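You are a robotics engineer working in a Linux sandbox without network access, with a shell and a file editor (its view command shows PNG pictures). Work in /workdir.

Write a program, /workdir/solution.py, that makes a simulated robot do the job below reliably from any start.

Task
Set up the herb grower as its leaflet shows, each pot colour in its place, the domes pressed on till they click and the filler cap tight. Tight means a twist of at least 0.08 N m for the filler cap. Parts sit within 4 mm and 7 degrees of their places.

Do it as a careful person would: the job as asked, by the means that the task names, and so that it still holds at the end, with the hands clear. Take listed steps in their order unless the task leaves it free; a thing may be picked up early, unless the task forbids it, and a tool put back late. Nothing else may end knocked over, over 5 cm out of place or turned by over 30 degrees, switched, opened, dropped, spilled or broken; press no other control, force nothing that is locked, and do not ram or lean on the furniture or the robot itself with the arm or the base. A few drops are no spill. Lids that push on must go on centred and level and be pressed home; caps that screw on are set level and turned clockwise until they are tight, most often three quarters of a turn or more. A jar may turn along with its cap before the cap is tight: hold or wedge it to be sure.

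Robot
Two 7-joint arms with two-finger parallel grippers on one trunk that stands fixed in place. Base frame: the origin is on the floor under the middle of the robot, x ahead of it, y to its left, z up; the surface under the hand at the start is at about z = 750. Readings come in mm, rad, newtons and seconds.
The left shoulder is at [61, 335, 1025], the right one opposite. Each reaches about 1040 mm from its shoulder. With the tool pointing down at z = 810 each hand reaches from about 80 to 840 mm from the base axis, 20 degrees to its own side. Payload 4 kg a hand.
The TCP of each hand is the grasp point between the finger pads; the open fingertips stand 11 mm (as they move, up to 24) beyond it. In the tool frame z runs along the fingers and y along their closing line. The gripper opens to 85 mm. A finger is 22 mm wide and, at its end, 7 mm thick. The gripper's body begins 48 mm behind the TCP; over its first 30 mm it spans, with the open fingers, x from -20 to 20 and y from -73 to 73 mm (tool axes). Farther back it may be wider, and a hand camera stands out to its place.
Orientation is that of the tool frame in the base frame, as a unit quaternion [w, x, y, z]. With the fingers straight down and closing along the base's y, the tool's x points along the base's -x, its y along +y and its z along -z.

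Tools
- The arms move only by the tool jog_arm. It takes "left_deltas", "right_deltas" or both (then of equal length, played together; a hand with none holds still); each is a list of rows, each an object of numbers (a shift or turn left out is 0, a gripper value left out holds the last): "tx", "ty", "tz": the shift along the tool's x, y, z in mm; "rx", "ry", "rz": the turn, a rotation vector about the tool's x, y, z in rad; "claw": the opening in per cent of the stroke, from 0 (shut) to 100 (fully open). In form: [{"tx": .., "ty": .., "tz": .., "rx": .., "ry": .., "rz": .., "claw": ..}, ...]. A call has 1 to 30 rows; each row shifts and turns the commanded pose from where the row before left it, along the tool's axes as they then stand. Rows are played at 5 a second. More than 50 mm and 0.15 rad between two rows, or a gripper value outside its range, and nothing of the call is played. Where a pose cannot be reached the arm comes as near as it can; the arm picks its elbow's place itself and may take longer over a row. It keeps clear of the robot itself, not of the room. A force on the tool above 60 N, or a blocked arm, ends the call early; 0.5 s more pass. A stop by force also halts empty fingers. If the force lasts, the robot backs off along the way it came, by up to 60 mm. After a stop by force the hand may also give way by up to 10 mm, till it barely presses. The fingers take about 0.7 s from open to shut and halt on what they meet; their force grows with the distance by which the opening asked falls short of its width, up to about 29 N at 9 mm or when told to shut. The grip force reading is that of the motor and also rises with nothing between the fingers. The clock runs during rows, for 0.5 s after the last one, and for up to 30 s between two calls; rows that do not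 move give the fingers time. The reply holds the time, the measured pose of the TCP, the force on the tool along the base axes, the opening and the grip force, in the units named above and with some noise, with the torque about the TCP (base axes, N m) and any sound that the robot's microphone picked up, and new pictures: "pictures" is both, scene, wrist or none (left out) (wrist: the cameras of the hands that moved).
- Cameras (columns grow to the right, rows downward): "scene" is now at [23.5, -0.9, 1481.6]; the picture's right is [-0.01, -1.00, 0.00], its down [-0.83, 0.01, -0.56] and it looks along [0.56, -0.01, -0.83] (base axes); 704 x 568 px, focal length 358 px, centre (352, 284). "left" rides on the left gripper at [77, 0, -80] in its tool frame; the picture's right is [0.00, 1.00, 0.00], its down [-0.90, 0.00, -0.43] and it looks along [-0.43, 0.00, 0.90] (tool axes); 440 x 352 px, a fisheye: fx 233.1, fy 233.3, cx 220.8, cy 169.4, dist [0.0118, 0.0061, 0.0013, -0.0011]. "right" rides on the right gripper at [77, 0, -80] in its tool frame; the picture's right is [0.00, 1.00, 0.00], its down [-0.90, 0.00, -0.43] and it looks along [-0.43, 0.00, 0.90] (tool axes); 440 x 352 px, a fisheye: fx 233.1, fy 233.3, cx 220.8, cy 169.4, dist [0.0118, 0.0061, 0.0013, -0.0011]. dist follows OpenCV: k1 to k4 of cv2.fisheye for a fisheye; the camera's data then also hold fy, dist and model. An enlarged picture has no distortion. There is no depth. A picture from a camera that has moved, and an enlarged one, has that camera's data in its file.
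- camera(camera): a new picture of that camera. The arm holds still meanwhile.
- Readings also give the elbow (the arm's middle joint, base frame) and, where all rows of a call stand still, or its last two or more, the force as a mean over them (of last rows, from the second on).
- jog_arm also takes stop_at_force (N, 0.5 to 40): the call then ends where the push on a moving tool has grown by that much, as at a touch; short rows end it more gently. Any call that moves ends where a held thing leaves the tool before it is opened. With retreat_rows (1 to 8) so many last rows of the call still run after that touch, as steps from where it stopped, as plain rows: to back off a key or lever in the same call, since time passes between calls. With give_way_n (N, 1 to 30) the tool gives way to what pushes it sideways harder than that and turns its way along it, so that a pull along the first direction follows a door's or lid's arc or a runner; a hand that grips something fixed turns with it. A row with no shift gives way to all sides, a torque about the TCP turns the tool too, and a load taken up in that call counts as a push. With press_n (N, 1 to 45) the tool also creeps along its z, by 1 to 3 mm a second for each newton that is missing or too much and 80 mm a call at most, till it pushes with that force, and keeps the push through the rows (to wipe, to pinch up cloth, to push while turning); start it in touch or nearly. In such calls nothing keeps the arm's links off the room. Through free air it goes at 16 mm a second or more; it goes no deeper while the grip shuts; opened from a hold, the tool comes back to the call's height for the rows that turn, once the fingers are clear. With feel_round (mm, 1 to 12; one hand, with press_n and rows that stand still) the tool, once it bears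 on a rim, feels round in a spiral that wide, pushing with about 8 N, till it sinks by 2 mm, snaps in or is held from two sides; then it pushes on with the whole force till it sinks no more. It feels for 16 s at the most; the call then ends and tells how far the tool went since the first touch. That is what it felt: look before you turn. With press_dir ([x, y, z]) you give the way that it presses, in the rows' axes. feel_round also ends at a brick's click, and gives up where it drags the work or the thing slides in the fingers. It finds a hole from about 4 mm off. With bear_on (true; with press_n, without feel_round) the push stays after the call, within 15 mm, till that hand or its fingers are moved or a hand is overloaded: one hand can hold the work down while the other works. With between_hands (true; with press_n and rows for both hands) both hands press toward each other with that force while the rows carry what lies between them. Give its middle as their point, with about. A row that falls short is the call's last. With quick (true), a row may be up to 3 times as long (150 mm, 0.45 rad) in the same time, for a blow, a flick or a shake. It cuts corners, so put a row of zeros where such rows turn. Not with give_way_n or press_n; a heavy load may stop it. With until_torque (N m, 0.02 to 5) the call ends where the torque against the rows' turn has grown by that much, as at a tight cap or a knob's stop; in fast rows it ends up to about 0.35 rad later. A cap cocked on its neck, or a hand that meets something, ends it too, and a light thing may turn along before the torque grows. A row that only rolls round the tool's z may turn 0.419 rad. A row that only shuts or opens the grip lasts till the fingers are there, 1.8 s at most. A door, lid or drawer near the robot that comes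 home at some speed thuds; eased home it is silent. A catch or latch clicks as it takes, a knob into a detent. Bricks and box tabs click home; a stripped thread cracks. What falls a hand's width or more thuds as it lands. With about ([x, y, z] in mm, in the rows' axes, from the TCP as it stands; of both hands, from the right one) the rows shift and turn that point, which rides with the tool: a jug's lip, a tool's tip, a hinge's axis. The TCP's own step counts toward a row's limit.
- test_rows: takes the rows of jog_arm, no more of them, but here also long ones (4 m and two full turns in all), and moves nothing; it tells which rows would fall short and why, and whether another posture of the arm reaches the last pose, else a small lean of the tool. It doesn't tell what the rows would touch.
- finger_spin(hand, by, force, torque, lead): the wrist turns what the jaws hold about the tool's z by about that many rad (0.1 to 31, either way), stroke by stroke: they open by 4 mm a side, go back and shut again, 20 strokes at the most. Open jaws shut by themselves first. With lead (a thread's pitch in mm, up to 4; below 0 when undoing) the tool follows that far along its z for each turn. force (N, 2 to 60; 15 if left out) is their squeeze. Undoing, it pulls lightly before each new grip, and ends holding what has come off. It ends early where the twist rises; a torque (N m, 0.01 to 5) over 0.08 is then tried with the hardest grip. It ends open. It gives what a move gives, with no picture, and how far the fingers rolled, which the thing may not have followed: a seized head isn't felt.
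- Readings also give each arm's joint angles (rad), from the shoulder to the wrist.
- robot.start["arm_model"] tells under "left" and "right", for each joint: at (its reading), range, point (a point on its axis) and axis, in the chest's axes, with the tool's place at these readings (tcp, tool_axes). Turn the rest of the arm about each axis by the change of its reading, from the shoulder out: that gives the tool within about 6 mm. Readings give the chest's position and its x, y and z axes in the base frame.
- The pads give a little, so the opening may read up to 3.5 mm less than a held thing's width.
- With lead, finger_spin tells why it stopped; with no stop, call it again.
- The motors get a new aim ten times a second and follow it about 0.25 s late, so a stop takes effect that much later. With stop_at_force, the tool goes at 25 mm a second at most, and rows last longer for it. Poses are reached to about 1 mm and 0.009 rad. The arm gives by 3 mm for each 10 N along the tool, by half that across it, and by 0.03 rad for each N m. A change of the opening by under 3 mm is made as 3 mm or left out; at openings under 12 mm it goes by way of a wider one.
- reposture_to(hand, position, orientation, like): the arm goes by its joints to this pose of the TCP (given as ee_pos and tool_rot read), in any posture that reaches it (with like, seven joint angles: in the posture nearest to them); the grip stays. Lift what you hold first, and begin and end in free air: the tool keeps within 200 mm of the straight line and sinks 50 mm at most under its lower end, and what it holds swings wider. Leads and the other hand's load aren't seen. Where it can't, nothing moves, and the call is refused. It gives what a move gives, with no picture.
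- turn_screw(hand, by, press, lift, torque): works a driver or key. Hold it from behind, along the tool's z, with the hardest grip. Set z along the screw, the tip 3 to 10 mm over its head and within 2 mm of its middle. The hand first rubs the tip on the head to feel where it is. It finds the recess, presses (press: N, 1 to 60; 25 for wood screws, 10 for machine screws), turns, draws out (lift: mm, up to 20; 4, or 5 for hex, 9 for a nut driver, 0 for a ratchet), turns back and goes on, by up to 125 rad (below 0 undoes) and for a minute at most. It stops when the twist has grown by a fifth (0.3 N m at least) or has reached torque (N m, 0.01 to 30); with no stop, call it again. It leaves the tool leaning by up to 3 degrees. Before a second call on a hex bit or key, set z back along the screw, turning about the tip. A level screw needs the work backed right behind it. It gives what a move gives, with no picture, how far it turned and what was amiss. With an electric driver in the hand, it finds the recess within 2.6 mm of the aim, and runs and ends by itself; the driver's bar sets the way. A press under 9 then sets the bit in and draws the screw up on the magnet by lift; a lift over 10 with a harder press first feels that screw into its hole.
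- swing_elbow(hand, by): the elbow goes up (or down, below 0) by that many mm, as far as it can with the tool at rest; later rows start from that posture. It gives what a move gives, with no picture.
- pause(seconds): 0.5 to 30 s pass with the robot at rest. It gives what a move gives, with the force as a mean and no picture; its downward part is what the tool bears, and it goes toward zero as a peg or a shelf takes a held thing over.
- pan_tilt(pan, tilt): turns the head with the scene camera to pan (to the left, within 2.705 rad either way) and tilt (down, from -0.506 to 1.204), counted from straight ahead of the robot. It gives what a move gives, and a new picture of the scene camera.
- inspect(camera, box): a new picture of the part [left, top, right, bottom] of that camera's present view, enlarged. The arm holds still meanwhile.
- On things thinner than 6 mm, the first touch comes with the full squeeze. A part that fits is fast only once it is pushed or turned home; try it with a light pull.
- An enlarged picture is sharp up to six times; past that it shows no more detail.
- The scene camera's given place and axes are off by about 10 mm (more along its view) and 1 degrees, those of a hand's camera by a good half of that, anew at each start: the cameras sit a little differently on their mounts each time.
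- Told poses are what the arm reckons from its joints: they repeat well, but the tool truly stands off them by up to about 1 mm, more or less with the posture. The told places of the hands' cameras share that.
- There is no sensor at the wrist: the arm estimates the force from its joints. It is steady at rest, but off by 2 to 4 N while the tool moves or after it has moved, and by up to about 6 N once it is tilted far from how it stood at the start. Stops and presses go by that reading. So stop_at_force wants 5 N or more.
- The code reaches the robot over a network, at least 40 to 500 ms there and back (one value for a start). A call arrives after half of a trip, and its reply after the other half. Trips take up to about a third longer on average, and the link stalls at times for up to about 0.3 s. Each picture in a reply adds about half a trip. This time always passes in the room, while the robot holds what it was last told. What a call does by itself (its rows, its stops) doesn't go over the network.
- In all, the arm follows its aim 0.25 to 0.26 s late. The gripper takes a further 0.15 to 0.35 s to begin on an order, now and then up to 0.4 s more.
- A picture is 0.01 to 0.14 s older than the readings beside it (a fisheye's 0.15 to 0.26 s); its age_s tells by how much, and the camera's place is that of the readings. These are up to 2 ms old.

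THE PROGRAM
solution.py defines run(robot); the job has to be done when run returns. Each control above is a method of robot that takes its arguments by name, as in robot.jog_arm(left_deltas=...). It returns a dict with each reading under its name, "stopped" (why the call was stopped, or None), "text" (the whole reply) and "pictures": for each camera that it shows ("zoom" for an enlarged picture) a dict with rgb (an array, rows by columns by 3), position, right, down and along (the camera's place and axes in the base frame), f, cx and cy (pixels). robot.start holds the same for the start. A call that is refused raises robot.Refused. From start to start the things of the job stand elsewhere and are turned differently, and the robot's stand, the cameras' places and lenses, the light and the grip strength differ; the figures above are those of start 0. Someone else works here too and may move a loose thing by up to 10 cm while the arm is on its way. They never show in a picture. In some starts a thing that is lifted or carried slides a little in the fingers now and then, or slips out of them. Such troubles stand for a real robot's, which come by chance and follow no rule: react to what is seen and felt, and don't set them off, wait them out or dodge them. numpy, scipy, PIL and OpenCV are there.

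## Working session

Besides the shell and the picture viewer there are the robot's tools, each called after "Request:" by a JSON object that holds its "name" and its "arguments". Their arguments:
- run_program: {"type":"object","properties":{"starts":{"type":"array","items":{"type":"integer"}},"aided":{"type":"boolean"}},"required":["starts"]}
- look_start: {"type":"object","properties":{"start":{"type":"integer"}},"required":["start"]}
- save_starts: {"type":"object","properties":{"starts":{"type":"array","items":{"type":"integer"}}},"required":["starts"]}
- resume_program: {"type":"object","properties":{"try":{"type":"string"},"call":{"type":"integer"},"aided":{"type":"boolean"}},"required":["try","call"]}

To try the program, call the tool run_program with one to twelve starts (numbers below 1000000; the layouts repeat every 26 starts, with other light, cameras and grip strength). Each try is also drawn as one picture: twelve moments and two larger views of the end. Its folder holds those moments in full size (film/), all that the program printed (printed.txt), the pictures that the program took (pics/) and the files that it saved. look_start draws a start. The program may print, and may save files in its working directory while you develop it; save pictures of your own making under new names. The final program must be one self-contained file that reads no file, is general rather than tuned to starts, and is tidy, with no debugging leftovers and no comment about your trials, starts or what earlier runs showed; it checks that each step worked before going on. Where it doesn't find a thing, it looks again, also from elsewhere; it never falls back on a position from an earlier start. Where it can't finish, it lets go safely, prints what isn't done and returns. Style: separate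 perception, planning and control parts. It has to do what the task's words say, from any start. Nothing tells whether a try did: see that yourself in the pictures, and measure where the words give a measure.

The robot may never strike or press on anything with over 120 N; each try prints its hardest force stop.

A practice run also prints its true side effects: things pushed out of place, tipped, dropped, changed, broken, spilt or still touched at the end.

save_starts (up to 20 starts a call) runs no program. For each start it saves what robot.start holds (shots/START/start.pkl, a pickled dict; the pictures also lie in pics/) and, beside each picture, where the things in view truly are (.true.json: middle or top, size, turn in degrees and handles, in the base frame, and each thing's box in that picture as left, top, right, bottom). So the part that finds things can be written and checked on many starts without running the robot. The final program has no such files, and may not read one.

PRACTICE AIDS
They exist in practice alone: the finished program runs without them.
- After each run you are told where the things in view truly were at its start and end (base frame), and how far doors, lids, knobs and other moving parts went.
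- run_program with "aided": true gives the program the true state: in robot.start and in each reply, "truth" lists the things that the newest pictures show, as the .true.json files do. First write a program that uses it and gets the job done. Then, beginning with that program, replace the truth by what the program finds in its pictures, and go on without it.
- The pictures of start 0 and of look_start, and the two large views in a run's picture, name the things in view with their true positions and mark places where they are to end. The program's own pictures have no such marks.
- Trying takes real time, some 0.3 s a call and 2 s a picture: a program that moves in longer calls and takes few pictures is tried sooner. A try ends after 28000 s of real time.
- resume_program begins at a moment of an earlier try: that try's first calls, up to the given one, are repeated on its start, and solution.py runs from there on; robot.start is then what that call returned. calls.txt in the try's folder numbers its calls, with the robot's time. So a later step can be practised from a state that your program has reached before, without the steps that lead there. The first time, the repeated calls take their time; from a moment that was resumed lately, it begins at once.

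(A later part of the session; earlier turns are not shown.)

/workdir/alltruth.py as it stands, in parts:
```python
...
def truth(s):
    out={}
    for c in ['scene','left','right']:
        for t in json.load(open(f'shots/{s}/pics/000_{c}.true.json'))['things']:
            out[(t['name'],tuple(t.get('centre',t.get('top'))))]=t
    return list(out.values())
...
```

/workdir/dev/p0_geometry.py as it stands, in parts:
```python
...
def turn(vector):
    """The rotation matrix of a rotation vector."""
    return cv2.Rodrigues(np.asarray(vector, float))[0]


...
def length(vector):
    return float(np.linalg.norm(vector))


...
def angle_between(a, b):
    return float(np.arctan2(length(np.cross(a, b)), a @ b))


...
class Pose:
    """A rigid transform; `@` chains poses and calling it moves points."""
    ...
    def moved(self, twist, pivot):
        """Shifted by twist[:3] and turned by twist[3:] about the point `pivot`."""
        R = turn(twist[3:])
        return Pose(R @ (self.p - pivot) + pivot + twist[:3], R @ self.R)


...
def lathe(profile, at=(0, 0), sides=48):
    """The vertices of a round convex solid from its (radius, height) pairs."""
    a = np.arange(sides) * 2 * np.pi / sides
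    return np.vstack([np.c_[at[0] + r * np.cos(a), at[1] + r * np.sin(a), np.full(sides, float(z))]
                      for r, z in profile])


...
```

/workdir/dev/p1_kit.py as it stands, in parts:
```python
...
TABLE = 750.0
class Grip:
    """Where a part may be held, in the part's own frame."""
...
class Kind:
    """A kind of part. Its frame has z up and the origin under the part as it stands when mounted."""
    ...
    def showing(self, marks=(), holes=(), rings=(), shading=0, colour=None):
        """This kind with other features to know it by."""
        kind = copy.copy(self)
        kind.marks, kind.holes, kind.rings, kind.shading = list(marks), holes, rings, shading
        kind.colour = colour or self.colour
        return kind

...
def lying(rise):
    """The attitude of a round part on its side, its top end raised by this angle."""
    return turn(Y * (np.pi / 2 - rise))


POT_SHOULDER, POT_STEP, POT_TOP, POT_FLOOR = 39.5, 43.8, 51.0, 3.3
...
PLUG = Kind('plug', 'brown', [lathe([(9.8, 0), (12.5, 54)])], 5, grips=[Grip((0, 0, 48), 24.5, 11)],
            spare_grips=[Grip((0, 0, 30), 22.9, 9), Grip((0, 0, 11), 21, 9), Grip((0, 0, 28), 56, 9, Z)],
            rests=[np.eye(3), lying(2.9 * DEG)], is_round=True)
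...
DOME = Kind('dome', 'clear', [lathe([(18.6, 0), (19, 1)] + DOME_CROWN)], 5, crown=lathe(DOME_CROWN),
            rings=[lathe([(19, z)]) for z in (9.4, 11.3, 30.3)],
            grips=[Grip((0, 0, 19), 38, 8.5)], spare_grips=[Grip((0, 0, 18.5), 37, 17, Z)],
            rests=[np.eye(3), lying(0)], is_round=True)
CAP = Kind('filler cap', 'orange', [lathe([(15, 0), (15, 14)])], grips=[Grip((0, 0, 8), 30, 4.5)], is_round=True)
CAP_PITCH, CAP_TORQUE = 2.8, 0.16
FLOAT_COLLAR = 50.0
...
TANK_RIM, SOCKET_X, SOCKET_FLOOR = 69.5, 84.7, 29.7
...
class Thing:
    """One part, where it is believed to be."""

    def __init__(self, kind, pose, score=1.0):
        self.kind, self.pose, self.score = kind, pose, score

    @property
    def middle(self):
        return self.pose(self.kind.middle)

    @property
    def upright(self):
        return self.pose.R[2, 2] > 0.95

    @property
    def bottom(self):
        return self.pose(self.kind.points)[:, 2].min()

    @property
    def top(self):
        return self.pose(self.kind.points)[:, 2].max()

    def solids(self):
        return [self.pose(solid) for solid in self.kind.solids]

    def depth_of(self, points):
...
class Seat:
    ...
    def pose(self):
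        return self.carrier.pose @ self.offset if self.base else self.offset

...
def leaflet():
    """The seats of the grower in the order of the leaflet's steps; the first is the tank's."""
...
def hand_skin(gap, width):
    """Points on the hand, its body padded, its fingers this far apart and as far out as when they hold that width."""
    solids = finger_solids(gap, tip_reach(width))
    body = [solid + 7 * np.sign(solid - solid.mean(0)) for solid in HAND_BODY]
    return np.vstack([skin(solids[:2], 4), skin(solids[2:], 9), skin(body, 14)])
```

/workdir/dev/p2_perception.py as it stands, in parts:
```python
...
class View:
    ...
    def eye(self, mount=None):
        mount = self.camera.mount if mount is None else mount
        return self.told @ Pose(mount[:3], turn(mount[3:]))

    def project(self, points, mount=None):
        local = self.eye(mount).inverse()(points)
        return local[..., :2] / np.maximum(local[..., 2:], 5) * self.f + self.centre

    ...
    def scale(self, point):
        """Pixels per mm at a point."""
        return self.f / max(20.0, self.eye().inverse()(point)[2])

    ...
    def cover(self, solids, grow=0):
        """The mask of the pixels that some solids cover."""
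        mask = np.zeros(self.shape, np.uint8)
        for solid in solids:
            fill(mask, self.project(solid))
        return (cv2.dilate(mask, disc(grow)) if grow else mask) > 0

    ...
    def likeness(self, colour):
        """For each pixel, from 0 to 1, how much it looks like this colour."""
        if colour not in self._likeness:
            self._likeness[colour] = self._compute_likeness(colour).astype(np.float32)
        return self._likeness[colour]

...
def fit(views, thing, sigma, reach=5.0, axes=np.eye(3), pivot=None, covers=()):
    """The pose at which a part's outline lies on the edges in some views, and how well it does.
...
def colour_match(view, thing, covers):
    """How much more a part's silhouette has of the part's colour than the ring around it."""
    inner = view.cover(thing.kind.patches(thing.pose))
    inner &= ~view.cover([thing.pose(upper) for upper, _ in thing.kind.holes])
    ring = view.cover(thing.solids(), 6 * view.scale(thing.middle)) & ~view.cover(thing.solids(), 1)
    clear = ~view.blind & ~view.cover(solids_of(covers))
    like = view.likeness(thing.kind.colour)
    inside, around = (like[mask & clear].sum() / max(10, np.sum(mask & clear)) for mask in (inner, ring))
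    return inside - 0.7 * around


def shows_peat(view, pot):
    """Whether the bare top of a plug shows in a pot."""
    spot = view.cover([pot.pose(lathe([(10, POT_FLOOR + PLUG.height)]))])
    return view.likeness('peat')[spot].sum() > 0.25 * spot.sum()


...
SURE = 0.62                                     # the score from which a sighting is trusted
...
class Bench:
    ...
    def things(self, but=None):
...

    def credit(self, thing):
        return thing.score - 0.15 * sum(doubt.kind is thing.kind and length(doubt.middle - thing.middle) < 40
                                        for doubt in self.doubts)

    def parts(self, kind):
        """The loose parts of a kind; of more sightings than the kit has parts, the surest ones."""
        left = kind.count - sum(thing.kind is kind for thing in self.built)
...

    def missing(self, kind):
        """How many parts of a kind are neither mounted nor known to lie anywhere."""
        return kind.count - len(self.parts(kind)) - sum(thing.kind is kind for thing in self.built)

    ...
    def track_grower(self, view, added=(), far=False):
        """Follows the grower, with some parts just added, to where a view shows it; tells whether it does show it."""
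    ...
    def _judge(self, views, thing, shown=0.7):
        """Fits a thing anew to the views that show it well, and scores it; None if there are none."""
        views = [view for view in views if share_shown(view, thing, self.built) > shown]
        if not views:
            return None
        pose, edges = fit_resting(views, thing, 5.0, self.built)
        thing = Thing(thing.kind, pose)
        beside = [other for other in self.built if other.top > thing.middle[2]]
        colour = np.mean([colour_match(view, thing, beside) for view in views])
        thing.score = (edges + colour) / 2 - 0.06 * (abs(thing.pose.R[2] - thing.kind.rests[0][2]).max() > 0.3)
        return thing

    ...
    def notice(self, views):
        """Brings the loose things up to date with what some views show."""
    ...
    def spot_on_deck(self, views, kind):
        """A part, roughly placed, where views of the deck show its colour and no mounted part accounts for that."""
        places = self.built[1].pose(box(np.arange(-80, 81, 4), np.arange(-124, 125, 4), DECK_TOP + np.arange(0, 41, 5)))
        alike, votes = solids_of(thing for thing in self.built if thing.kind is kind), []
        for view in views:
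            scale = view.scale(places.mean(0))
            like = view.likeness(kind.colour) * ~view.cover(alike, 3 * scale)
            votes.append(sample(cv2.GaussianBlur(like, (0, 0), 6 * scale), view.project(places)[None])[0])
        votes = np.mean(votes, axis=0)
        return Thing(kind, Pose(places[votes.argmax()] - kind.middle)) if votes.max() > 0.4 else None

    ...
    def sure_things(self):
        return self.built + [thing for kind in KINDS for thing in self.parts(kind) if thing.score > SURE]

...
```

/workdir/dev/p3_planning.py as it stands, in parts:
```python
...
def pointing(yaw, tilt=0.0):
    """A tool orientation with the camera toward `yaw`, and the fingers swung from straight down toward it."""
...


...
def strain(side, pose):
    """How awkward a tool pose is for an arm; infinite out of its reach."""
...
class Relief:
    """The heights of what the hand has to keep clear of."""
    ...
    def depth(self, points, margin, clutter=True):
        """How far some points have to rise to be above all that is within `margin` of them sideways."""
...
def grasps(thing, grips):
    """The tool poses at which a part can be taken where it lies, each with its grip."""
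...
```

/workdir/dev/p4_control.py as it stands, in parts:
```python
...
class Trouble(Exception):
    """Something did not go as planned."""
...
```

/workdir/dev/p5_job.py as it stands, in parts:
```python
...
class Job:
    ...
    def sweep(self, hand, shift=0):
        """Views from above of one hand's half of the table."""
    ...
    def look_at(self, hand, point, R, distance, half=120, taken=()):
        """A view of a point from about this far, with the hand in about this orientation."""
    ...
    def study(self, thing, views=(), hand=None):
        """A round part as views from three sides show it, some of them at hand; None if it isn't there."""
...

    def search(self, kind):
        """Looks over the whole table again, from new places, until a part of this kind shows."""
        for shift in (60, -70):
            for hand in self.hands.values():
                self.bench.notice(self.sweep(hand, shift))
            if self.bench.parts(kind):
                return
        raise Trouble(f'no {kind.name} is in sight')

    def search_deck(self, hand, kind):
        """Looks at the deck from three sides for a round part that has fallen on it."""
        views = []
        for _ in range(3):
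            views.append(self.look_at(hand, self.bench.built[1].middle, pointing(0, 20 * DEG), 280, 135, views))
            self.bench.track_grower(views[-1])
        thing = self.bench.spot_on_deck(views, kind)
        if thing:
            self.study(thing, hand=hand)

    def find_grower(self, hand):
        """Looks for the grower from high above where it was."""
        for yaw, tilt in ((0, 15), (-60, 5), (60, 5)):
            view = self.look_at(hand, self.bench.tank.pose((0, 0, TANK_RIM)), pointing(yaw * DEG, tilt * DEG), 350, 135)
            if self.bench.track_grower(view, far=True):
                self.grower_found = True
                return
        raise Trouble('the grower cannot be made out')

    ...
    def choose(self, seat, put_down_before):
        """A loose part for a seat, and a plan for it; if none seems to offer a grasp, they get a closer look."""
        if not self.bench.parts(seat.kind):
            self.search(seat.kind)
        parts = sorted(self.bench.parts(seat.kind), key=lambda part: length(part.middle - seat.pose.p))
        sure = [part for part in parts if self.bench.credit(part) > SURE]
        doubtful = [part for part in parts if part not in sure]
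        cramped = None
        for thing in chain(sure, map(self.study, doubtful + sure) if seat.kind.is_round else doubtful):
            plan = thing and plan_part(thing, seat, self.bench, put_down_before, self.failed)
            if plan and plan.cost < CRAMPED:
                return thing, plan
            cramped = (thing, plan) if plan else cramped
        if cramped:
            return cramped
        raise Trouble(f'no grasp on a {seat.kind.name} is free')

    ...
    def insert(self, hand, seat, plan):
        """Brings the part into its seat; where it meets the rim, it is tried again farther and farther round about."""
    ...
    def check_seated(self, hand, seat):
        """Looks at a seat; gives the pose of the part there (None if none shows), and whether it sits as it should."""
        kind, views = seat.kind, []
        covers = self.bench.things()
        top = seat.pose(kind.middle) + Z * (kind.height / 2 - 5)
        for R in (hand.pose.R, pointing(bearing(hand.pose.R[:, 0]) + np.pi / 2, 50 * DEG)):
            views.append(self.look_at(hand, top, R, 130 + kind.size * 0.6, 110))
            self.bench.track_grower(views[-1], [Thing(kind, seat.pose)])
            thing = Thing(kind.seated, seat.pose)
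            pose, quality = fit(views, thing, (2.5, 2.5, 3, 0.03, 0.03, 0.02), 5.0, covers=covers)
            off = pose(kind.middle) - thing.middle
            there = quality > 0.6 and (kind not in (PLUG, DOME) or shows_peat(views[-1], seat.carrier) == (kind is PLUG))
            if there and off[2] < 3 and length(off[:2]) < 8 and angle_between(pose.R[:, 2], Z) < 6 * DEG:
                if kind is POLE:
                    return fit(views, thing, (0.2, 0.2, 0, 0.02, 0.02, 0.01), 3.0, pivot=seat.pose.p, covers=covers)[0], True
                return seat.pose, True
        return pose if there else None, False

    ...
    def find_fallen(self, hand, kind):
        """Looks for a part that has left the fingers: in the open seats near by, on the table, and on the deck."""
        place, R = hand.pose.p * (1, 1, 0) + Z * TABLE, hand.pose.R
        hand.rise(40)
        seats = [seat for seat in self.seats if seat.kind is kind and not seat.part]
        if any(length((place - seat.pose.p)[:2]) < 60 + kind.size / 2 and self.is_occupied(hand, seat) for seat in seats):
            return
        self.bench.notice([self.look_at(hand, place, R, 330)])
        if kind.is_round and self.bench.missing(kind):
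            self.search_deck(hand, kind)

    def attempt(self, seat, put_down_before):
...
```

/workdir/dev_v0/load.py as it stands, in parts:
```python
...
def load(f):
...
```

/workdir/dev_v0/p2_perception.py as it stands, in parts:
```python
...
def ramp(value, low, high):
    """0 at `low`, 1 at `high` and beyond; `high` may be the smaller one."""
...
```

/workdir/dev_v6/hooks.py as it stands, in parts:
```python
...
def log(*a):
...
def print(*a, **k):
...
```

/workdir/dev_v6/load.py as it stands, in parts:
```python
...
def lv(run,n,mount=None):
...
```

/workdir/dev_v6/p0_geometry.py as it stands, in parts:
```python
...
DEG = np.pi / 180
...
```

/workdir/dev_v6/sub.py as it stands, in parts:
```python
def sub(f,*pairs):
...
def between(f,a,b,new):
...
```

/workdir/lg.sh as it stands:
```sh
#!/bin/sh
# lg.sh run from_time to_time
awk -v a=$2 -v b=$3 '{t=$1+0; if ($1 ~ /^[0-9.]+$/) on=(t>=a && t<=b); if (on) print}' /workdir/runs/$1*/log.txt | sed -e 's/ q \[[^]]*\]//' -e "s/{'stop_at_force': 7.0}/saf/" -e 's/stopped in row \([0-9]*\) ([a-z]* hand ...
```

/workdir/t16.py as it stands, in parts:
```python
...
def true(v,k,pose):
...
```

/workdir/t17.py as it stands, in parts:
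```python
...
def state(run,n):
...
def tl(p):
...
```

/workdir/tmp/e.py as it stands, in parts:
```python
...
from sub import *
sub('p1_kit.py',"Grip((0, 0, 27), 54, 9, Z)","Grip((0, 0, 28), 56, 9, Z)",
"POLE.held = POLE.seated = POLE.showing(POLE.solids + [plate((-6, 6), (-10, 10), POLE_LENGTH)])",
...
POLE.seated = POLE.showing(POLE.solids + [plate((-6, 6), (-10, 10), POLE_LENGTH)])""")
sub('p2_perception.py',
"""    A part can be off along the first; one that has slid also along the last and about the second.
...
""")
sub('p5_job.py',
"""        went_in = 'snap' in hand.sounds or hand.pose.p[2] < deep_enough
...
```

View /workdir/tmp/a.png

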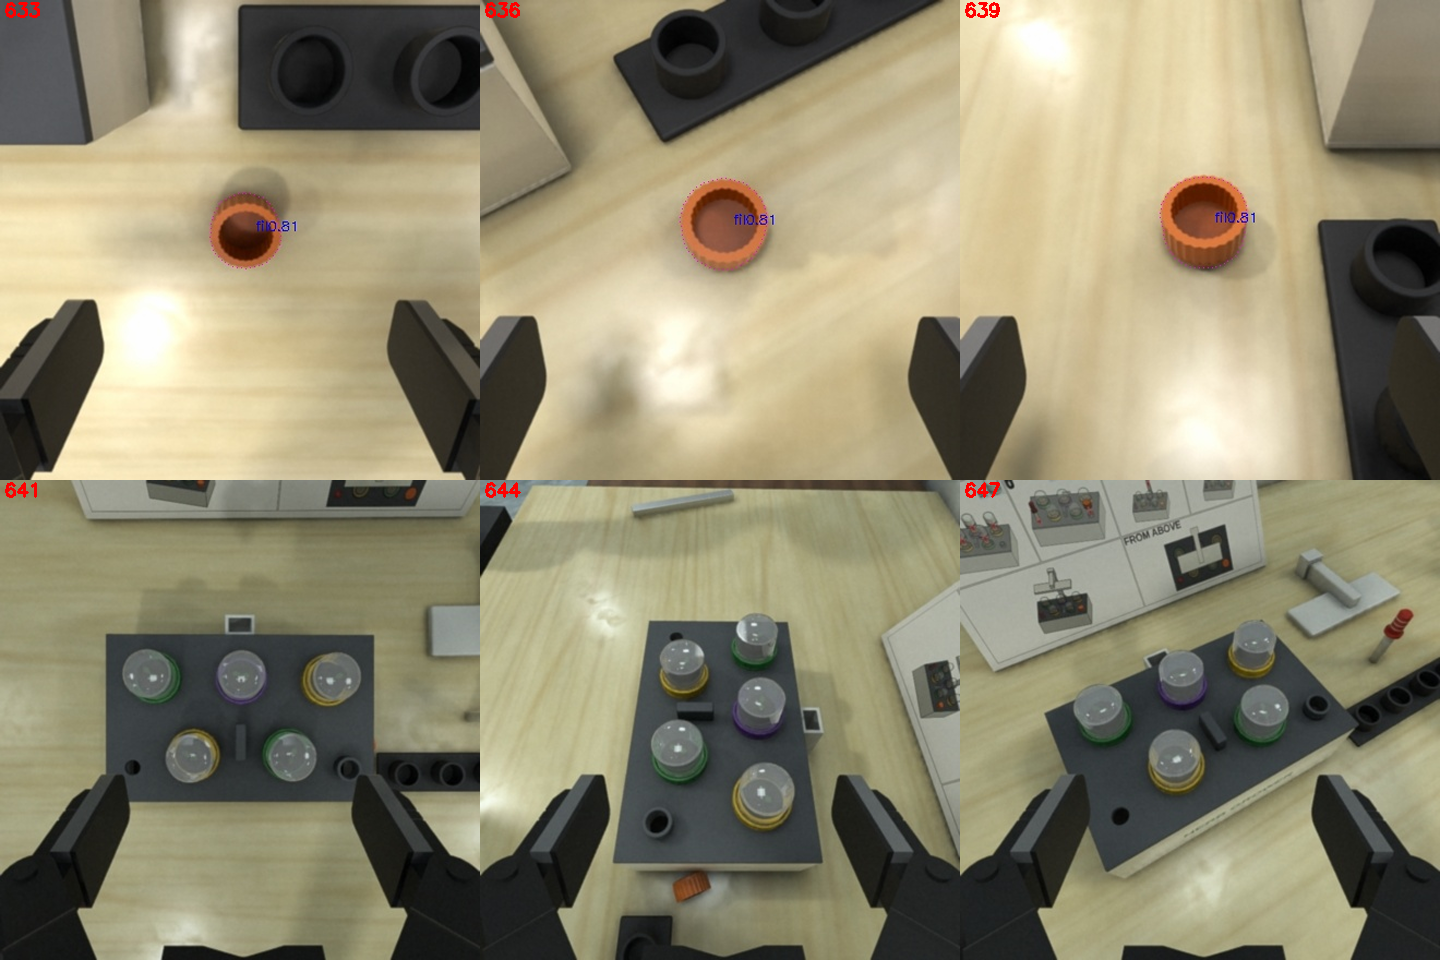

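```bash
cd /workdir; ./lg.sh 021_start63 420 470 190 | grep -v "#[0-9]* [lr] " | head -14;  ./lg.sh 021_start59 615 690 190 | grep -v "#[0-9]* [lr] " | head -14; tail -2 runs/021_start59/printed.txt; python3 ovm.py 021_start60 246 249 252; cp tmp/a.png tmp/b.png;  python3 ovm.py 021_start63 $(awk '$1>430 && $1<445 && $2=="fit"{print $3}' runs/021_start63/log.txt | uniq | head -3); cp tmp/a.png tmp/c.png; python3 ovm.py 021_start59 $(awk '$1>626 && $1<660 && $2=="fit"{print $3}' runs/021_start59/log.txt | uniq | head -3); python3 -c "
import cv2,numpy as np
cv2.imwrite('tmp/a.png',np.vstack([cv2.imread('tmp/b.png'),cv2.imread('tmp/c.png'),cv2.imread('tmp/a.png')]))"
```

```text
 422.2 FORCED DROP of plug at [-18. -1. 176.]
 430.5 >> Looking again: the plug left the fingers.
 433.9 fit 248 pot deck q 1.00 moved [ 0.4 -0.2 0. ] [ 0. -0. 0.] true-err [ 0.5 -0.3 -0.1] tilt 0 yaw -90.0
 433.9 fit 248 plug q 0.63 moved [0.8 0.4 0.5] [-0.1 0.2 -0. ] 
 433.9 >> The plug is in place.
 433.9 == state 248 before plug 11
 433.9 plan plug [ 862.6 -409. 777. ] 0.5s cost 2.5 side -1 pick [ 855.6 -409. 813.2] yaw 0 tilt 30 gap 50 drop 12.2 -> seat [533.3 -36.1 850.9] yaw 90 tilt 30
 439.2 notice [251] 0.2s plug [ 862.9 -409.3 777. ] 0.97
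 439.2 fit 251 plug q 1.00 moved [ 0. -0. -0.] [-0. 0. 0.] true-err [-0.1 -0.3 -0. ] tilt 0 yaw -39.0
 439.2 plan plug [ 862.9 -409.3 777. ] 0.5s cost 2.5 side -1 pick [ 855.9 -409.3 813.2] yaw 0 tilt 30 gap 50 drop 12.2 -> seat [533.3 -36.1 850.9] yaw 90 tilt 30
 442.0 fit 254 plug q 1.00 moved [0.2 0.3 0. ] [ 0. 0. -0.] true-err [ 0. -0. 0.] tilt 0 yaw -39.0
 454.0 fit 259 plug q 1.00 moved [-0.2 0. 0. ] [-0.2 -0. -0. ] true-err [-0.2 0.2 -0.1] tilt 0 yaw 51.0
 454.0 fit 259 plug q 1.00 moved [-0.2 0. 0.9] [-0.2 -0. -0. ] true-err [-0.2 0.2 0.1] tilt 0 yaw 51.0
 454.0 fit 259 green pot q 0.96 moved [ 0. -0.5 -0. ] [0. 0. 0.] true-err [-0.6 -0.7 -0.1] tilt 0 yaw 47.0
 619.2 FORCED DROP of dome at [-49. -2. 148.]
 626.5 >> Looking again: the dome left the fingers.
 629.5 fit 418 pot deck q 0.92 moved [-0.1 1.7 0. ] [ 0. -0. 0.] true-err [0.4 0.6 0.1] tilt 0 yaw -90.0
 629.5 fit 418 dome q 0.64 moved [ 2.5 -7.4 -5.7] [ 0.7 0.4 -0. ] 
 634.2 fit 421 pot deck q 0.71 moved [ 0.2 -0.7 0. ] [ 0. -0. -0.] true-err [ 0.6 -0.1 0.1] tilt 0 yaw -90.0
 634.2 fit 421 dome q 0.65 moved [-0.2 -1.6 2.8] [-0.3 0.9 0. ] 
 635.9 fit 424 pot deck q 0.93 moved [ 0.3 -0.9 0. ] [-0. -0. 0.1] true-err [ 0.9 -1. 0.1] tilt 0 yaw -90.0
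 635.9 fit 424 dome q 1.00 moved [ 0.3 0.4 -9.8] [-0.1 -0.2 0. ] 
 639.0 fit 427 pot deck q 0.94 moved [ 0.3 0. -0. ] [-0. -0. -0.1] true-err [ 1.2 -1. 0.1] tilt 0 yaw -90.0
 639.0 fit 427 dome q 0.81 moved [ 0.2 0.1 -10. ] [-0.4 -0.4 -0. ] 
 645.6 notice [430] 0.3s dome [370.1 -50. 769. ] tilt 90 0.59
 645.6 plan dome [ 751.5 -475.4 768.5] 0.8s cost 1.9 side -1 pick [ 749.3 -475.4 784.7] yaw 0 tilt 10 gap 64 drop 0.0 -> seat [533.7 48. 863.1] yaw 75 tilt 10
 650.4 notice [433] 0.3s dome [ 751.3 -475.7 768.5] 0.93; filler cap [ 652.1 -447.1 757. ] 0.72
 650.4 fit 433 dome q 0.94 moved [ 0. -0. -0.] [ 0. 0. -0.] 
943 Giving up: no grasp on a dome is free.
949 Not in place: dome, filler cap, level float, lamp pole, lamp.
```

View /workdir/tmp/a.png

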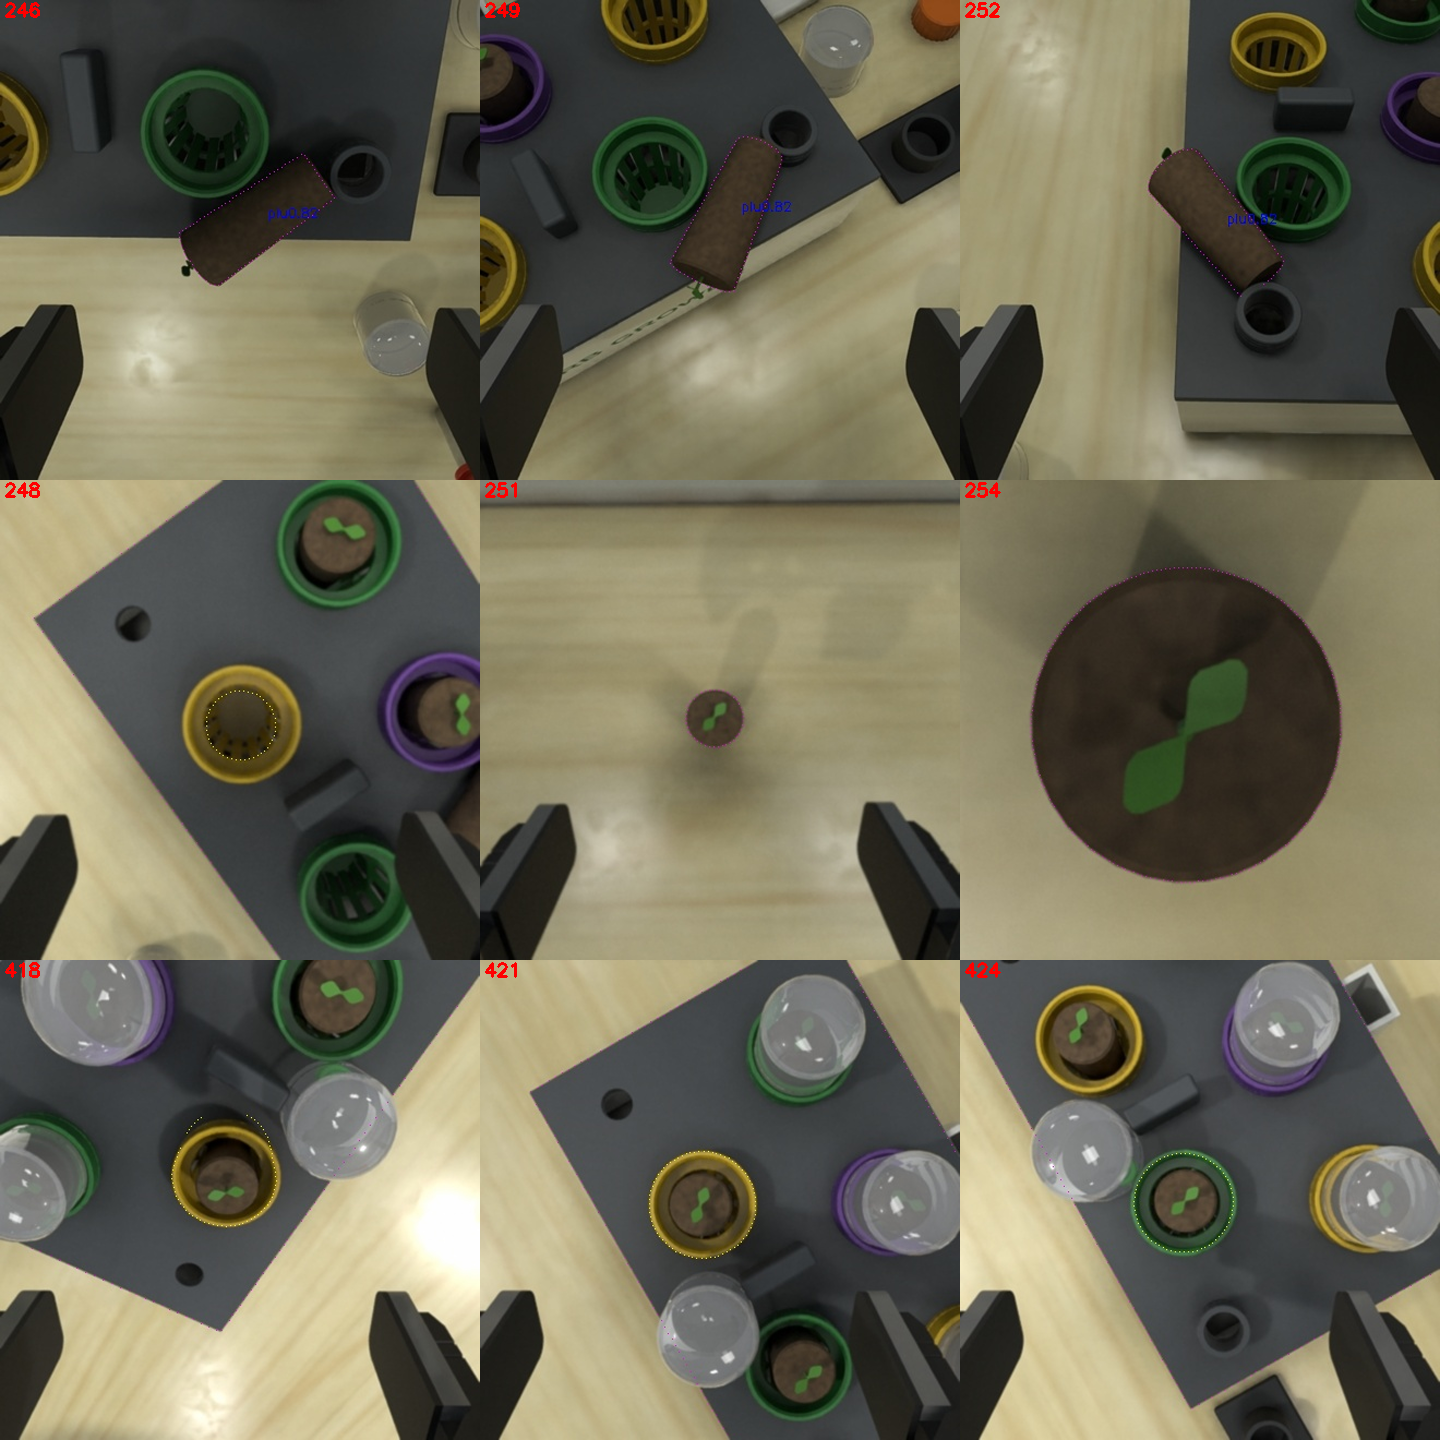

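```bash
cd /workdir; cat > t45.py <<'EOF'
exec(open('t17.py').read().split("if __name__")[0])
def bench_at(run,n,before):
    b,S,seat=state(run,before); v=lv(run,n)
    b.built=v.built; b.tank=v.built[0]; b.loose=v.loose
    for s,t in zip(S,b.built): s.part=t
    return b,S,S[len(b.built)]
def last_state(run,n): return max(k for k in (int(f[-6:-2]) for f in glob.glob(f'runs/{run}/states/*')) if k<n)
if __name__=='__main__':
    run='021_start60'; b,S,seat=bench_at(run,257,last_state(run,257))
    t=[t for t in b.loose if t.kind is PLUG and t.middle[2]>820][0]
    print(t.middle,t.pose.R[:,2])
    R=Relief(b)
    for g in PLUG.grips+PLUG.spare_grips+[Grip((0,0,52),24.7,4),Grip((0,0,58),24.7,4)]:
        D=[(R.depth(tool(hand_skin(g.width+12,g.width)),2,False),strain(1,tool),tl(tool)) for _,tool in grasps(t,[g])]
        print(g.point,len(D),min(D) if D else '')
EOF
python3 t45.py; cat > t46.py <<'EOF'
exec(open('dev/load.py').read())
import re,multiprocessing as mp
def do(run):
    out=[]
    txt=open(run+'/log.txt').read().split('\n')
    for a,l in zip(txt,txt[1:]):
        m=re.search(r'fit (\d+) (plug|dome) q ([\d.]+)',l)
        if not m or 'pot deck' not in a or ' '+m[1]+' ' not in a: continue
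        v=lv(run,int(m[1])); seats=leaflet()
        for s,t in zip(seats,v.built): s.part=t
        best=min((s for s in seats[7:12]),key=lambda s:length(v.project(s.pose(PLUG.middle)+Z*22)-np.array(v.shape[::-1])/2))
        pot=best.carrier
        spot=v.cover([pot.pose(lathe([(10, POT_FLOOR + PLUG.height)]))]); big=v.cover([pot.pose(lathe([(11, POT_FLOOR + PLUG.height),(11, POT_FLOOR + PLUG.height+7)]))])
        out.append((run[5:],v.n,m[2],float(m[3]),pot.kind.name,v.likeness('peat')[spot].mean(),v.likeness('green')[big].sum()/spot.sum()))
    return out
if __name__=='__main__':
    runs=[r for r in sorted(glob.glob('runs/019_*')+glob.glob('runs/021_*')) if r[-2:] not in ('57','61')]
    with mp.Pool(2) as p: O=sum(p.map(do,runs),[])
    for k in ('plug','dome'):
        for c in ('green','yellow','purple'):
            A=[o for o in O if o[2]==k and o[4].startswith(c)]
            for i,nm in ((3,'q'),(5,'peat'),(6,'green')):
                s=sorted(A,key=lambda o:o[i]); print(k,c,nm,len(A),np.round([o[i] for o in s[:6]],2),np.round(np.median([o[i] for o in s]),2),np.round([o[i] for o in s[-5:]],2))
    print([o for o in O if o[0].endswith('63') and o[1]==248])
EOF
python3 t46.py
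```

```text
[503.61 -48.74 835.13] [-0.6   0.8   0.05]
[ 0.  0. 48.] 50 (2.989641490756185, 1.1637536223473846, '[486.3 -25.5 851.4] yaw -53 tilt 35')
[ 0.  0. 30.] 50 (9.194782189773719, 0.23041102363531657, '[499.7 -43.4 852.3] yaw -53 tilt 15')
[ 0.  0. 11.] 50 (9.786972786108095, 0.42853252229576877, '[513.9 -62.6 850.4] yaw -53 tilt -5')
[ 0.  0. 28.] 450 (1.0732498330040698, 0.22697244602515948, '[512.5 -39.4 847.8] yaw -133 tilt 45')
[ 0.  0. 52.] 50 (-7.844334645617437, 1.2171700237743686, '[482.4 -20.2 856.2] yaw 127 tilt -50')
[ 0.  0. 58.] 50 (-8.721820193861504, 0.3127994729383446, '[485.1 -23.9 856.6] yaw -53 tilt 0')
plug green q 46 [0.29 0.44 0.45 0.57 0.86 0.89] 0.98 [1. 1. 1. 1. 1.]
plug green peat 46 [0.   0.   0.   0.   0.67 0.7 ] 0.74 [0.76 0.76 0.77 0.77 0.78]
plug green green 46 [0.13 0.14 0.14 0.14 0.14 0.14] 0.28 [0.42 0.69 1.1  1.23 1.29]
plug yellow q 54 [0.37 0.39 0.41 0.41 0.41 0.42] 0.93 [1. 1. 1. 1. 1.]
plug yellow peat 54 [0.07 0.09 0.11 0.13 0.26 0.29] 0.73 [0.76 0.76 0.76 0.77 0.77]
plug yellow green 54 [0. 0. 0. 0. 0. 0.] 0.14 [0.15 0.15 0.16 0.16 0.16]
plug purple q 27 [0.32 0.37 0.45 0.51 0.71 0.84] 0.98 [1. 1. 1. 1. 1.]
plug purple peat 27 [0.   0.   0.   0.   0.7  0.71] 0.74 [0.75 0.75 0.76 0.76 0.77]
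plug purple green 27 [0.   0.   0.   0.   0.14 0.14] 0.14 [0.14 0.14 0.15 0.15 0.15]
dome green q 49 [0.2  0.32 0.5  0.6  0.68 0.69] 0.96 [1. 1. 1. 1. 1.]
dome green peat 49 [0. 0. 0. 0. 0. 0.] 0.0 [0.73 0.74 0.74 0.75 0.79]
dome green green 49 [0. 0. 0. 0. 0. 0.] 0.0 [0.17 0.22 0.26 0.3  0.31]
dome yellow q 52 [0.22 0.4  0.54 0.55 0.58 0.6 ] 0.95 [1. 1. 1. 1. 1.]
dome yellow peat 52 [0. 0. 0. 0. 0. 0.] 0.0 [0.73 0.74 0.74 0.75 0.76]
dome yellow green 52 [0. 0. 0. 0. 0. 0.] 0.0 [0.14 0.15 0.15 0.15 0.15]
dome purple q 26 [0.18 0.44 0.52 0.52 0.71 0.8 ] 0.98 [1. 1. 1. 1. 1.]
dome purple peat 26 [0. 0. 0. 0. 0. 0.] 0.0 [0.73 0.73 0.73 0.74 0.74]
dome purple green 26 [0. 0. 0. 0. 0. 0.] 0.0 [0.14 0.14 0.14 0.15 0.15]
[('021_start63', 248, 'plug', 0.63, 'yellow pot', np.float32(0.52129316), np.float64(0.0))]
```

```bash
cd /workdir; cat > t47.py <<'EOF'
exec(open('dev/load.py').read())
import re,multiprocessing as mp
FLIP=Pose().moved(np.r_[0,0,0,Y*np.pi],CAP.middle)
def do(run):
    out=[]
    for l in open(run+'/log.txt'):
        m=re.search(r'notice \[(\d+)\].*filler cap \[([^\]]*)\]',l)
        if not m: continue
        v=lv(run,int(m[1])); c=np.array(m[2].split(),float)
        if v.scale(c)<1.2: continue
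        pose=Pose(c-CAP.middle)@FLIP; qs=[]
        for r in (11,11.5):
            ring=lathe([(r,0)]); k=CAP.showing(holes=[(ring,ring)])
            qs.append(fit([v],Thing(k,pose),(0.5,0.5,0.5,0,0,0),1.5)[1])
        like=v.colour[...,0]; inner=v.cover([pose(lathe([(10,0)]))]); rim=v.cover([pose(lathe([(14,0)]))])&~v.cover([pose(lathe([(12.3,0)]))])
        out.append((run[5:],v.n,round(v.scale(c),1),*np.round(qs,2),round(float(like[inner].mean()-like[rim].mean()),2)))
    return out
if __name__=='__main__':
    runs=[r for r in sorted(glob.glob('runs/019_*')+glob.glob('runs/021_*')) if r[-2:] not in ('57','61')]
    with mp.Pool(2) as p: O=sum(p.map(do,runs),[])
    for o in O: print(*o,end=' | ')
    print()
    ys=[]
    for d in range(26):
        T=sum((json.load(open(f)) if isinstance(json.load(open(f)),list) else json.load(open(f)).get('things',[]) for f in glob.glob(f'shots/{d}/pics/*scene.true.json')),[])
        if d==0: print(T[:2])
EOF
python3 t47.py; cat alltruth.py | head -20
```

```text
019_start26 361 2.2 0.02 0.09 0.07 | 019_start26 383 2.0 0.17 0.19 -0.03 | 019_start26 396 2.0 0.09 0.11 0.06 | 019_start27 213 1.6 0.1 0.03 0.01 | 019_start27 341 1.6 0.19 0.19 0.06 | 019_start27 407 1.9 0.15 0.12 0.08 | 019_start28 387 2.1 0.19 0.16 0.02 | 019_start28 400 2.1 0.3 0.26 0.03 | 019_start29 245 1.7 0.0 0.0 0.03 | 019_start30 360 3.0 0.07 0.09 0.02 | 019_start30 388 1.9 0.03 0.15 0.14 | 019_start30 410 2.3 0.13 0.2 0.03 | 019_start31 233 2.2 0.02 0.02 0.01 | 019_start31 389 2.1 0.09 0.08 0.05 | 019_start35 425 2.0 0.03 0.05 0.08 | 019_start35 447 2.0 0.2 0.08 0.0 | 019_start35 460 2.0 0.09 0.05 0.02 | 019_start37 198 1.4 0.0 0.09 0.09 | 019_start37 418 2.1 0.11 0.22 -0.07 | 019_start41 248 1.3 0.0 0.0 -0.03 | 019_start41 501 2.2 0.0 0.03 0.06 | 019_start42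 177 1.5 0.0 0.0 -0.01 | 019_start42 196 1.5 0.0 0.0 0.05 | 019_start42 406 2.0 0.06 0.03 0.03 | 019_start44 522 1.9 0.06 0.12 -0.02 | 019_start50 213 1.4 0.14 0.04 0.08 | 019_start50 423 1.9 0.03 0.03 0.04 | 021_start52 358 2.2 0.02 0.02 0.07 | 021_start52 607 2.0 0.09 0.11 -0.03 | 021_start52 620 2.0 0.03 0.0 0.05 | 021_start53 213 1.7 0.0 0.0 0.02 | 021_start53 498 1.7 0.0 0.07 0.0 | 021_start53 526 2.1 0.0 0.0 0.07 | 021_start53 595 2.1 0.39 1.0 -0.54 | 021_start53 608 2.1 0.46 1.0 -0.89 | 021_start53 724 2.1 0.43 1.0 -0.88 | 021_start53 848 2.1 0.46 1.0 -1.13 | 021_start54 634 2.1 0.14 0.1 0.03 | 021_start54 647 2.1 0.3 0.37 0.01 | 021_start55 244 1.6 0.14 0.17 0.03 | 021_start55 606 1.9 0.03 0.11 0.01 | 021_start55 620 1.9 0.15 0.18 0.0 | 021_start56 420 2.4 0.0 0.04 0.03 | 021_start56 448 1.6 0.04 0.0 0.05 | 021_start56 458 1.7 0.0 0.1 0.02 | 021_start56 649 1.9 0.09 0.09 0.05 | 021_start58 424 2.3 0.13 0.08 0.03 | 021_start59 315 1.9 0.0 0.03 0.05 | 021_start59 433 1.6 0.26 0.32 0.26 | 021_start62 197 1.7 0.0 0.0 0.08 | 021_start62 429 2.0 0.03 0.03 0.03 | 021_start62 487 2.1 0.37 1.0 -0.88 | 021_start62 633 2.1 0.43 1.0 -1.1 | 021_start62 757 2.0 0.49 1.0 -0.84 | 021_start62 881 2.0 0.43 1.0 -1.07 | 021_start63 198 1.4 0.0 0.0 0.11 | 021_start63 318 2.0 0.11 0.11 0.0 | 021_start63 453 2.0 0.32 0.25 -0.06 | 
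[{'name': 'pot deck', 'centre': [414.0, 255.0, 765.0], 'size': [240.0, 150.0, 31.0], 'yaw': -14.0, 'tilt': 0, 'foot_top_z': [750.0, 781.0], 'box': [185, 270, 289, 374]}, {'name': 'green net pot', 'centre': [599.0, 135.0, 776.0], 'size': [44.0, 44.0, 51.0], 'yaw': -18.0, 'tilt': 0, 'foot_top_z': [750.0, 801.0], 'box': [288, 237, 306, 260]}]
import json,glob,sys,pickle
def truth(s):
    out={}
    for c in ['scene','left','right']:
        for t in json.load(open(f'shots/{s}/pics/000_{c}.true.json'))['things']:
            out[(t['name'],tuple(t.get('centre',t.get('top'))))]=t
    return list(out.values())
if __name__=='__main__':
    import collections
    names=collections.Counter()
    for s in range(28):
        T=truth(s)
        d=pickle.load(open(f'shots/{s}/start.pkl','rb'))
        print('==',s,len(T),d['left_ee_pos'],d['right_ee_pos'],d['head pan, tilt'] if 'head pan, tilt' in d else '')
        for t in sorted(T,key=lambda t:t['name']):
            names[(t['name'],tuple(t['size']))]+=1
            if s<3: print('   ',{k:v for k,v in t.items() if k!='box'})
    for k,v in sorted(names.items()): print(k,v)
```

```bash
cd /workdir; cat > t48.py <<'EOF'
import glob,re,numpy as np
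from alltruth import truth
ty={}
for f in glob.glob('runs/0[12]*/log.txt'):
    m=re.search(r'calibrated on \d+ tank \[\s*(\S+)\s+(\S+)',open(f).read())
    if m: ty[int(f.split('start')[1].split('/')[0])%26]=(float(m[1]),float(m[2]))
P=[]
for s in list(range(26))+list(range(500,560)):
    if s%26 in ty: P+=[(t['centre'][0]-ty[s%26][0],t['centre'][1]-ty[s%26][1],t['centre'][0]) for t in truth(s) if 'centre' in t]
P=np.array(P); print(len(ty),P.min(0),P.max(0)); print(sorted(set((round(a/5)*5,round(b/5)*5) for a,b in ty.values())))
EOF
python3 t48.py; cat > /tmp/e3.py <<'EOF'
import sys; sys.path.insert(0,'dev')
from sub import *
sub('p1_kit.py',
"spare_grips=[Grip((0, 0, 30), 22.9, 9), Grip((0, 0, 11), 21, 9), Grip((0, 0, 28), 56, 9, Z)],",
"spare_grips=[Grip((0, 0, z), 19.8 + z / 11, 9) for z in (3, 14, 30, 54)] + [Grip((0, 0, 28), 56, 9, Z)],",
"""            grips=[Grip((0, 0, 19), 38, 8.5)], spare_grips=[Grip((0, 0, 18.5), 37, 17, Z)],
            rests=[np.eye(3), lying(0)], is_round=True)
CAP = Kind('filler cap', 'orange', [lathe([(15, 0), (15, 14)])], grips=[Grip((0, 0, 8), 30, 4.5)], is_round=True)
""","""            grips=[Grip((0, 0, 19), 38, 8.5)], rests=[np.eye(3), lying(0)], is_round=True,
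            spare_grips=[Grip((0, 0, 26), 38, 5, firm=False), Grip((0, 0, 18.5), 37, 17, Z)])
CAP = Kind('filler cap', 'orange', [lathe([(15, 0), (15, 14)])], grips=[Grip((0, 0, 8), 30, 4.5)],
           spare_grips=[Grip((0, 0, 7), 14, 9, Z, firm=False)], rests=[np.eye(3), lying(0), turn(Y * np.pi)], is_round=True)
CAP_HOLLOW = CAP.showing(holes=[(lathe([(11.5, 0)]),) * 2])
""",
'''    def solids(self):
        return [self.pose(solid) for solid in self.kind.solids]
''','''    @property
    def colour(self):
        """The colour that it shows: a clear part looks grey over the dark deck."""
        return 'grey' if self.kind is DOME and self.middle[2] > TABLE + TANK_RIM else self.kind.colour

    def solids(self):
        return [self.pose(solid) for solid in self.kind.solids]
''')
sub('p2_perception.py',
"    like = view.likeness(thing.kind.colour)\n    inside","    like = view.likeness(thing.colour)\n    inside",
'''def shows_peat(view, pot):
    """Whether the bare top of a plug shows in a pot."""
    spot = view.cover([pot.pose(lathe([(10, POT_FLOOR + PLUG.height)]))])
    return view.likeness('peat')[spot].sum() > 0.25 * spot.sum()
''','''def shows_sprout(view, pot):
    """Whether the bare top of a plug, with its sprout, shows in a pot."""
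    spot = view.cover([pot.pose(lathe([(11, POT_FLOOR + PLUG.height + rise) for rise in (0, 6)]))])
    return view.likeness('peat')[spot].sum() > 0.22 * spot.sum() and view.likeness('green')[spot].sum() > 0.03 * spot.sum()


def orient_cap(views, pose):
    """A pose of the cap, or that pose end over end, whichever has the cap's hollow where close views show one."""
    def hollowness(pose):
        facing = [view for view in views if view.scale(pose.p) > 1.2
                  and angle_between(pose.p - view.eye().p, pose.R[:, 2]) < 72 * DEG]
        return fit(facing, Thing(CAP_HOLLOW, pose), (0.5, 0.5, 0.5, 0, 0, 0), 1.5)[1] - 0.6 if facing else 0.0

    return max(pose, pose @ Pose().moved(np.r_[0, 0, 0, Y * np.pi], CAP.middle), key=hollowness)
''',
"        thing = Thing(thing.kind, pose)\n        beside","        thing = Thing(thing.kind, orient_cap(views, pose) if thing.kind is CAP else pose)\n        beside",
'''        return thing.score - 0.15 * sum(doubt.kind is thing.kind and length(doubt.middle - thing.middle) < 40
                                        for doubt in self.doubts)
''','''        """How far a sighting is trusted: less where one came to nothing, and less far out among the other things."""
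        doubts = sum(doubt.kind is thing.kind and length(doubt.middle - thing.middle) < 40 for doubt in self.doubts)
        return thing.score - 0.15 * doubts - 0.2 * ramp(abs(thing.middle[1] - self.tank.middle[1]), 560, 620)
''',
"            like = view.likeness(kind.colour) * ~view.cover(alike, 3 * scale)","            like = view.likeness(Thing(kind, Pose(places[0])).colour) * ~view.cover(alike, 3 * scale)",
"for thing in self.parts(kind) if thing.score > SURE]","for thing in self.sure_parts(kind)]",
'''    def missing(self, kind):''','''    def sure_parts(self, kind):
        return [thing for thing in self.parts(kind) if self.credit(thing) > SURE]

    def missing(self, kind):''')
between('p5_job.py','    def search(self, kind):','    def find_grower(','''    def search(self, kind):
        """Looks over the deck and the whole table again, from new places, until a part of this kind shows plainly."""
        if self.search_deck(self.hands[1 if self.bench.tank.middle[1] > 0 else -1], kind):
            return
        for shift in (60, -70):
            for hand in self.hands.values():
                self.bench.notice(self.sweep(hand, shift))
            if self.bench.sure_parts(kind):
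                return
        if not self.bench.parts(kind):
            raise Trouble(f'no {kind.name} is in sight')

    def search_deck(self, hand, kind):
        """Looks at the deck from three sides for a round part that has fallen on it; gives that part, or None."""
        if not kind.is_round:
            return None
        views = []
        for _ in range(3):
            views.append(self.look_at(hand, self.bench.built[1].middle, pointing(0, 20 * DEG), 280, 135, views))
            self.bench.track_grower(views[-1])
        self.bench.notice(views)
        thing = self.bench.spot_on_deck(views, kind)
        return thing and self.study(thing, hand=hand)

''')
sub('p5_job.py',"shows_peat","shows_sprout",
'''        self.bench.notice([self.look_at(hand, place, R, 330)])
        if kind.is_round and self.bench.missing(kind):
            self.search_deck(hand, kind)
''','''        known = [part.middle for part in self.bench.parts(kind)]
        self.bench.notice([self.look_at(hand, place, R, 330)])
        if all(any(length(part.middle - middle) < 20 for middle in known) for part in self.bench.sure_parts(kind)):
            self.search_deck(hand, kind)
''',
"        sure = [part for part in parts if self.bench.credit(part) > SURE]\n","        sure = [part for part in parts if part in self.bench.sure_parts(seat.kind)]\n")
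EOF
python3 /tmp/e3.py; grep -n "missing" dev/p*.py
```

```text
26 [-264.4 -523.   301. ] [356.1 541.1 946. ]
[(565, -140), (565, -90), (565, -40), (565, 10), (565, 60), (615, -40), (615, 10), (665, 10)]
dev/p2_perception.py:644:    def missing(self, kind):
dev/p2_perception.py:650:        return all(self.missing(kind) <= (kind is held) for kind in KINDS if kind is not RACK)
dev/p5_job.py:480:        missing = [seat.kind.name for seat in job.seats[1:] if not seat.part]
dev/p5_job.py:481:        print('Not in place: ' + ', '.join(missing) + '.' if missing else 'The herb grower is set up.')
```

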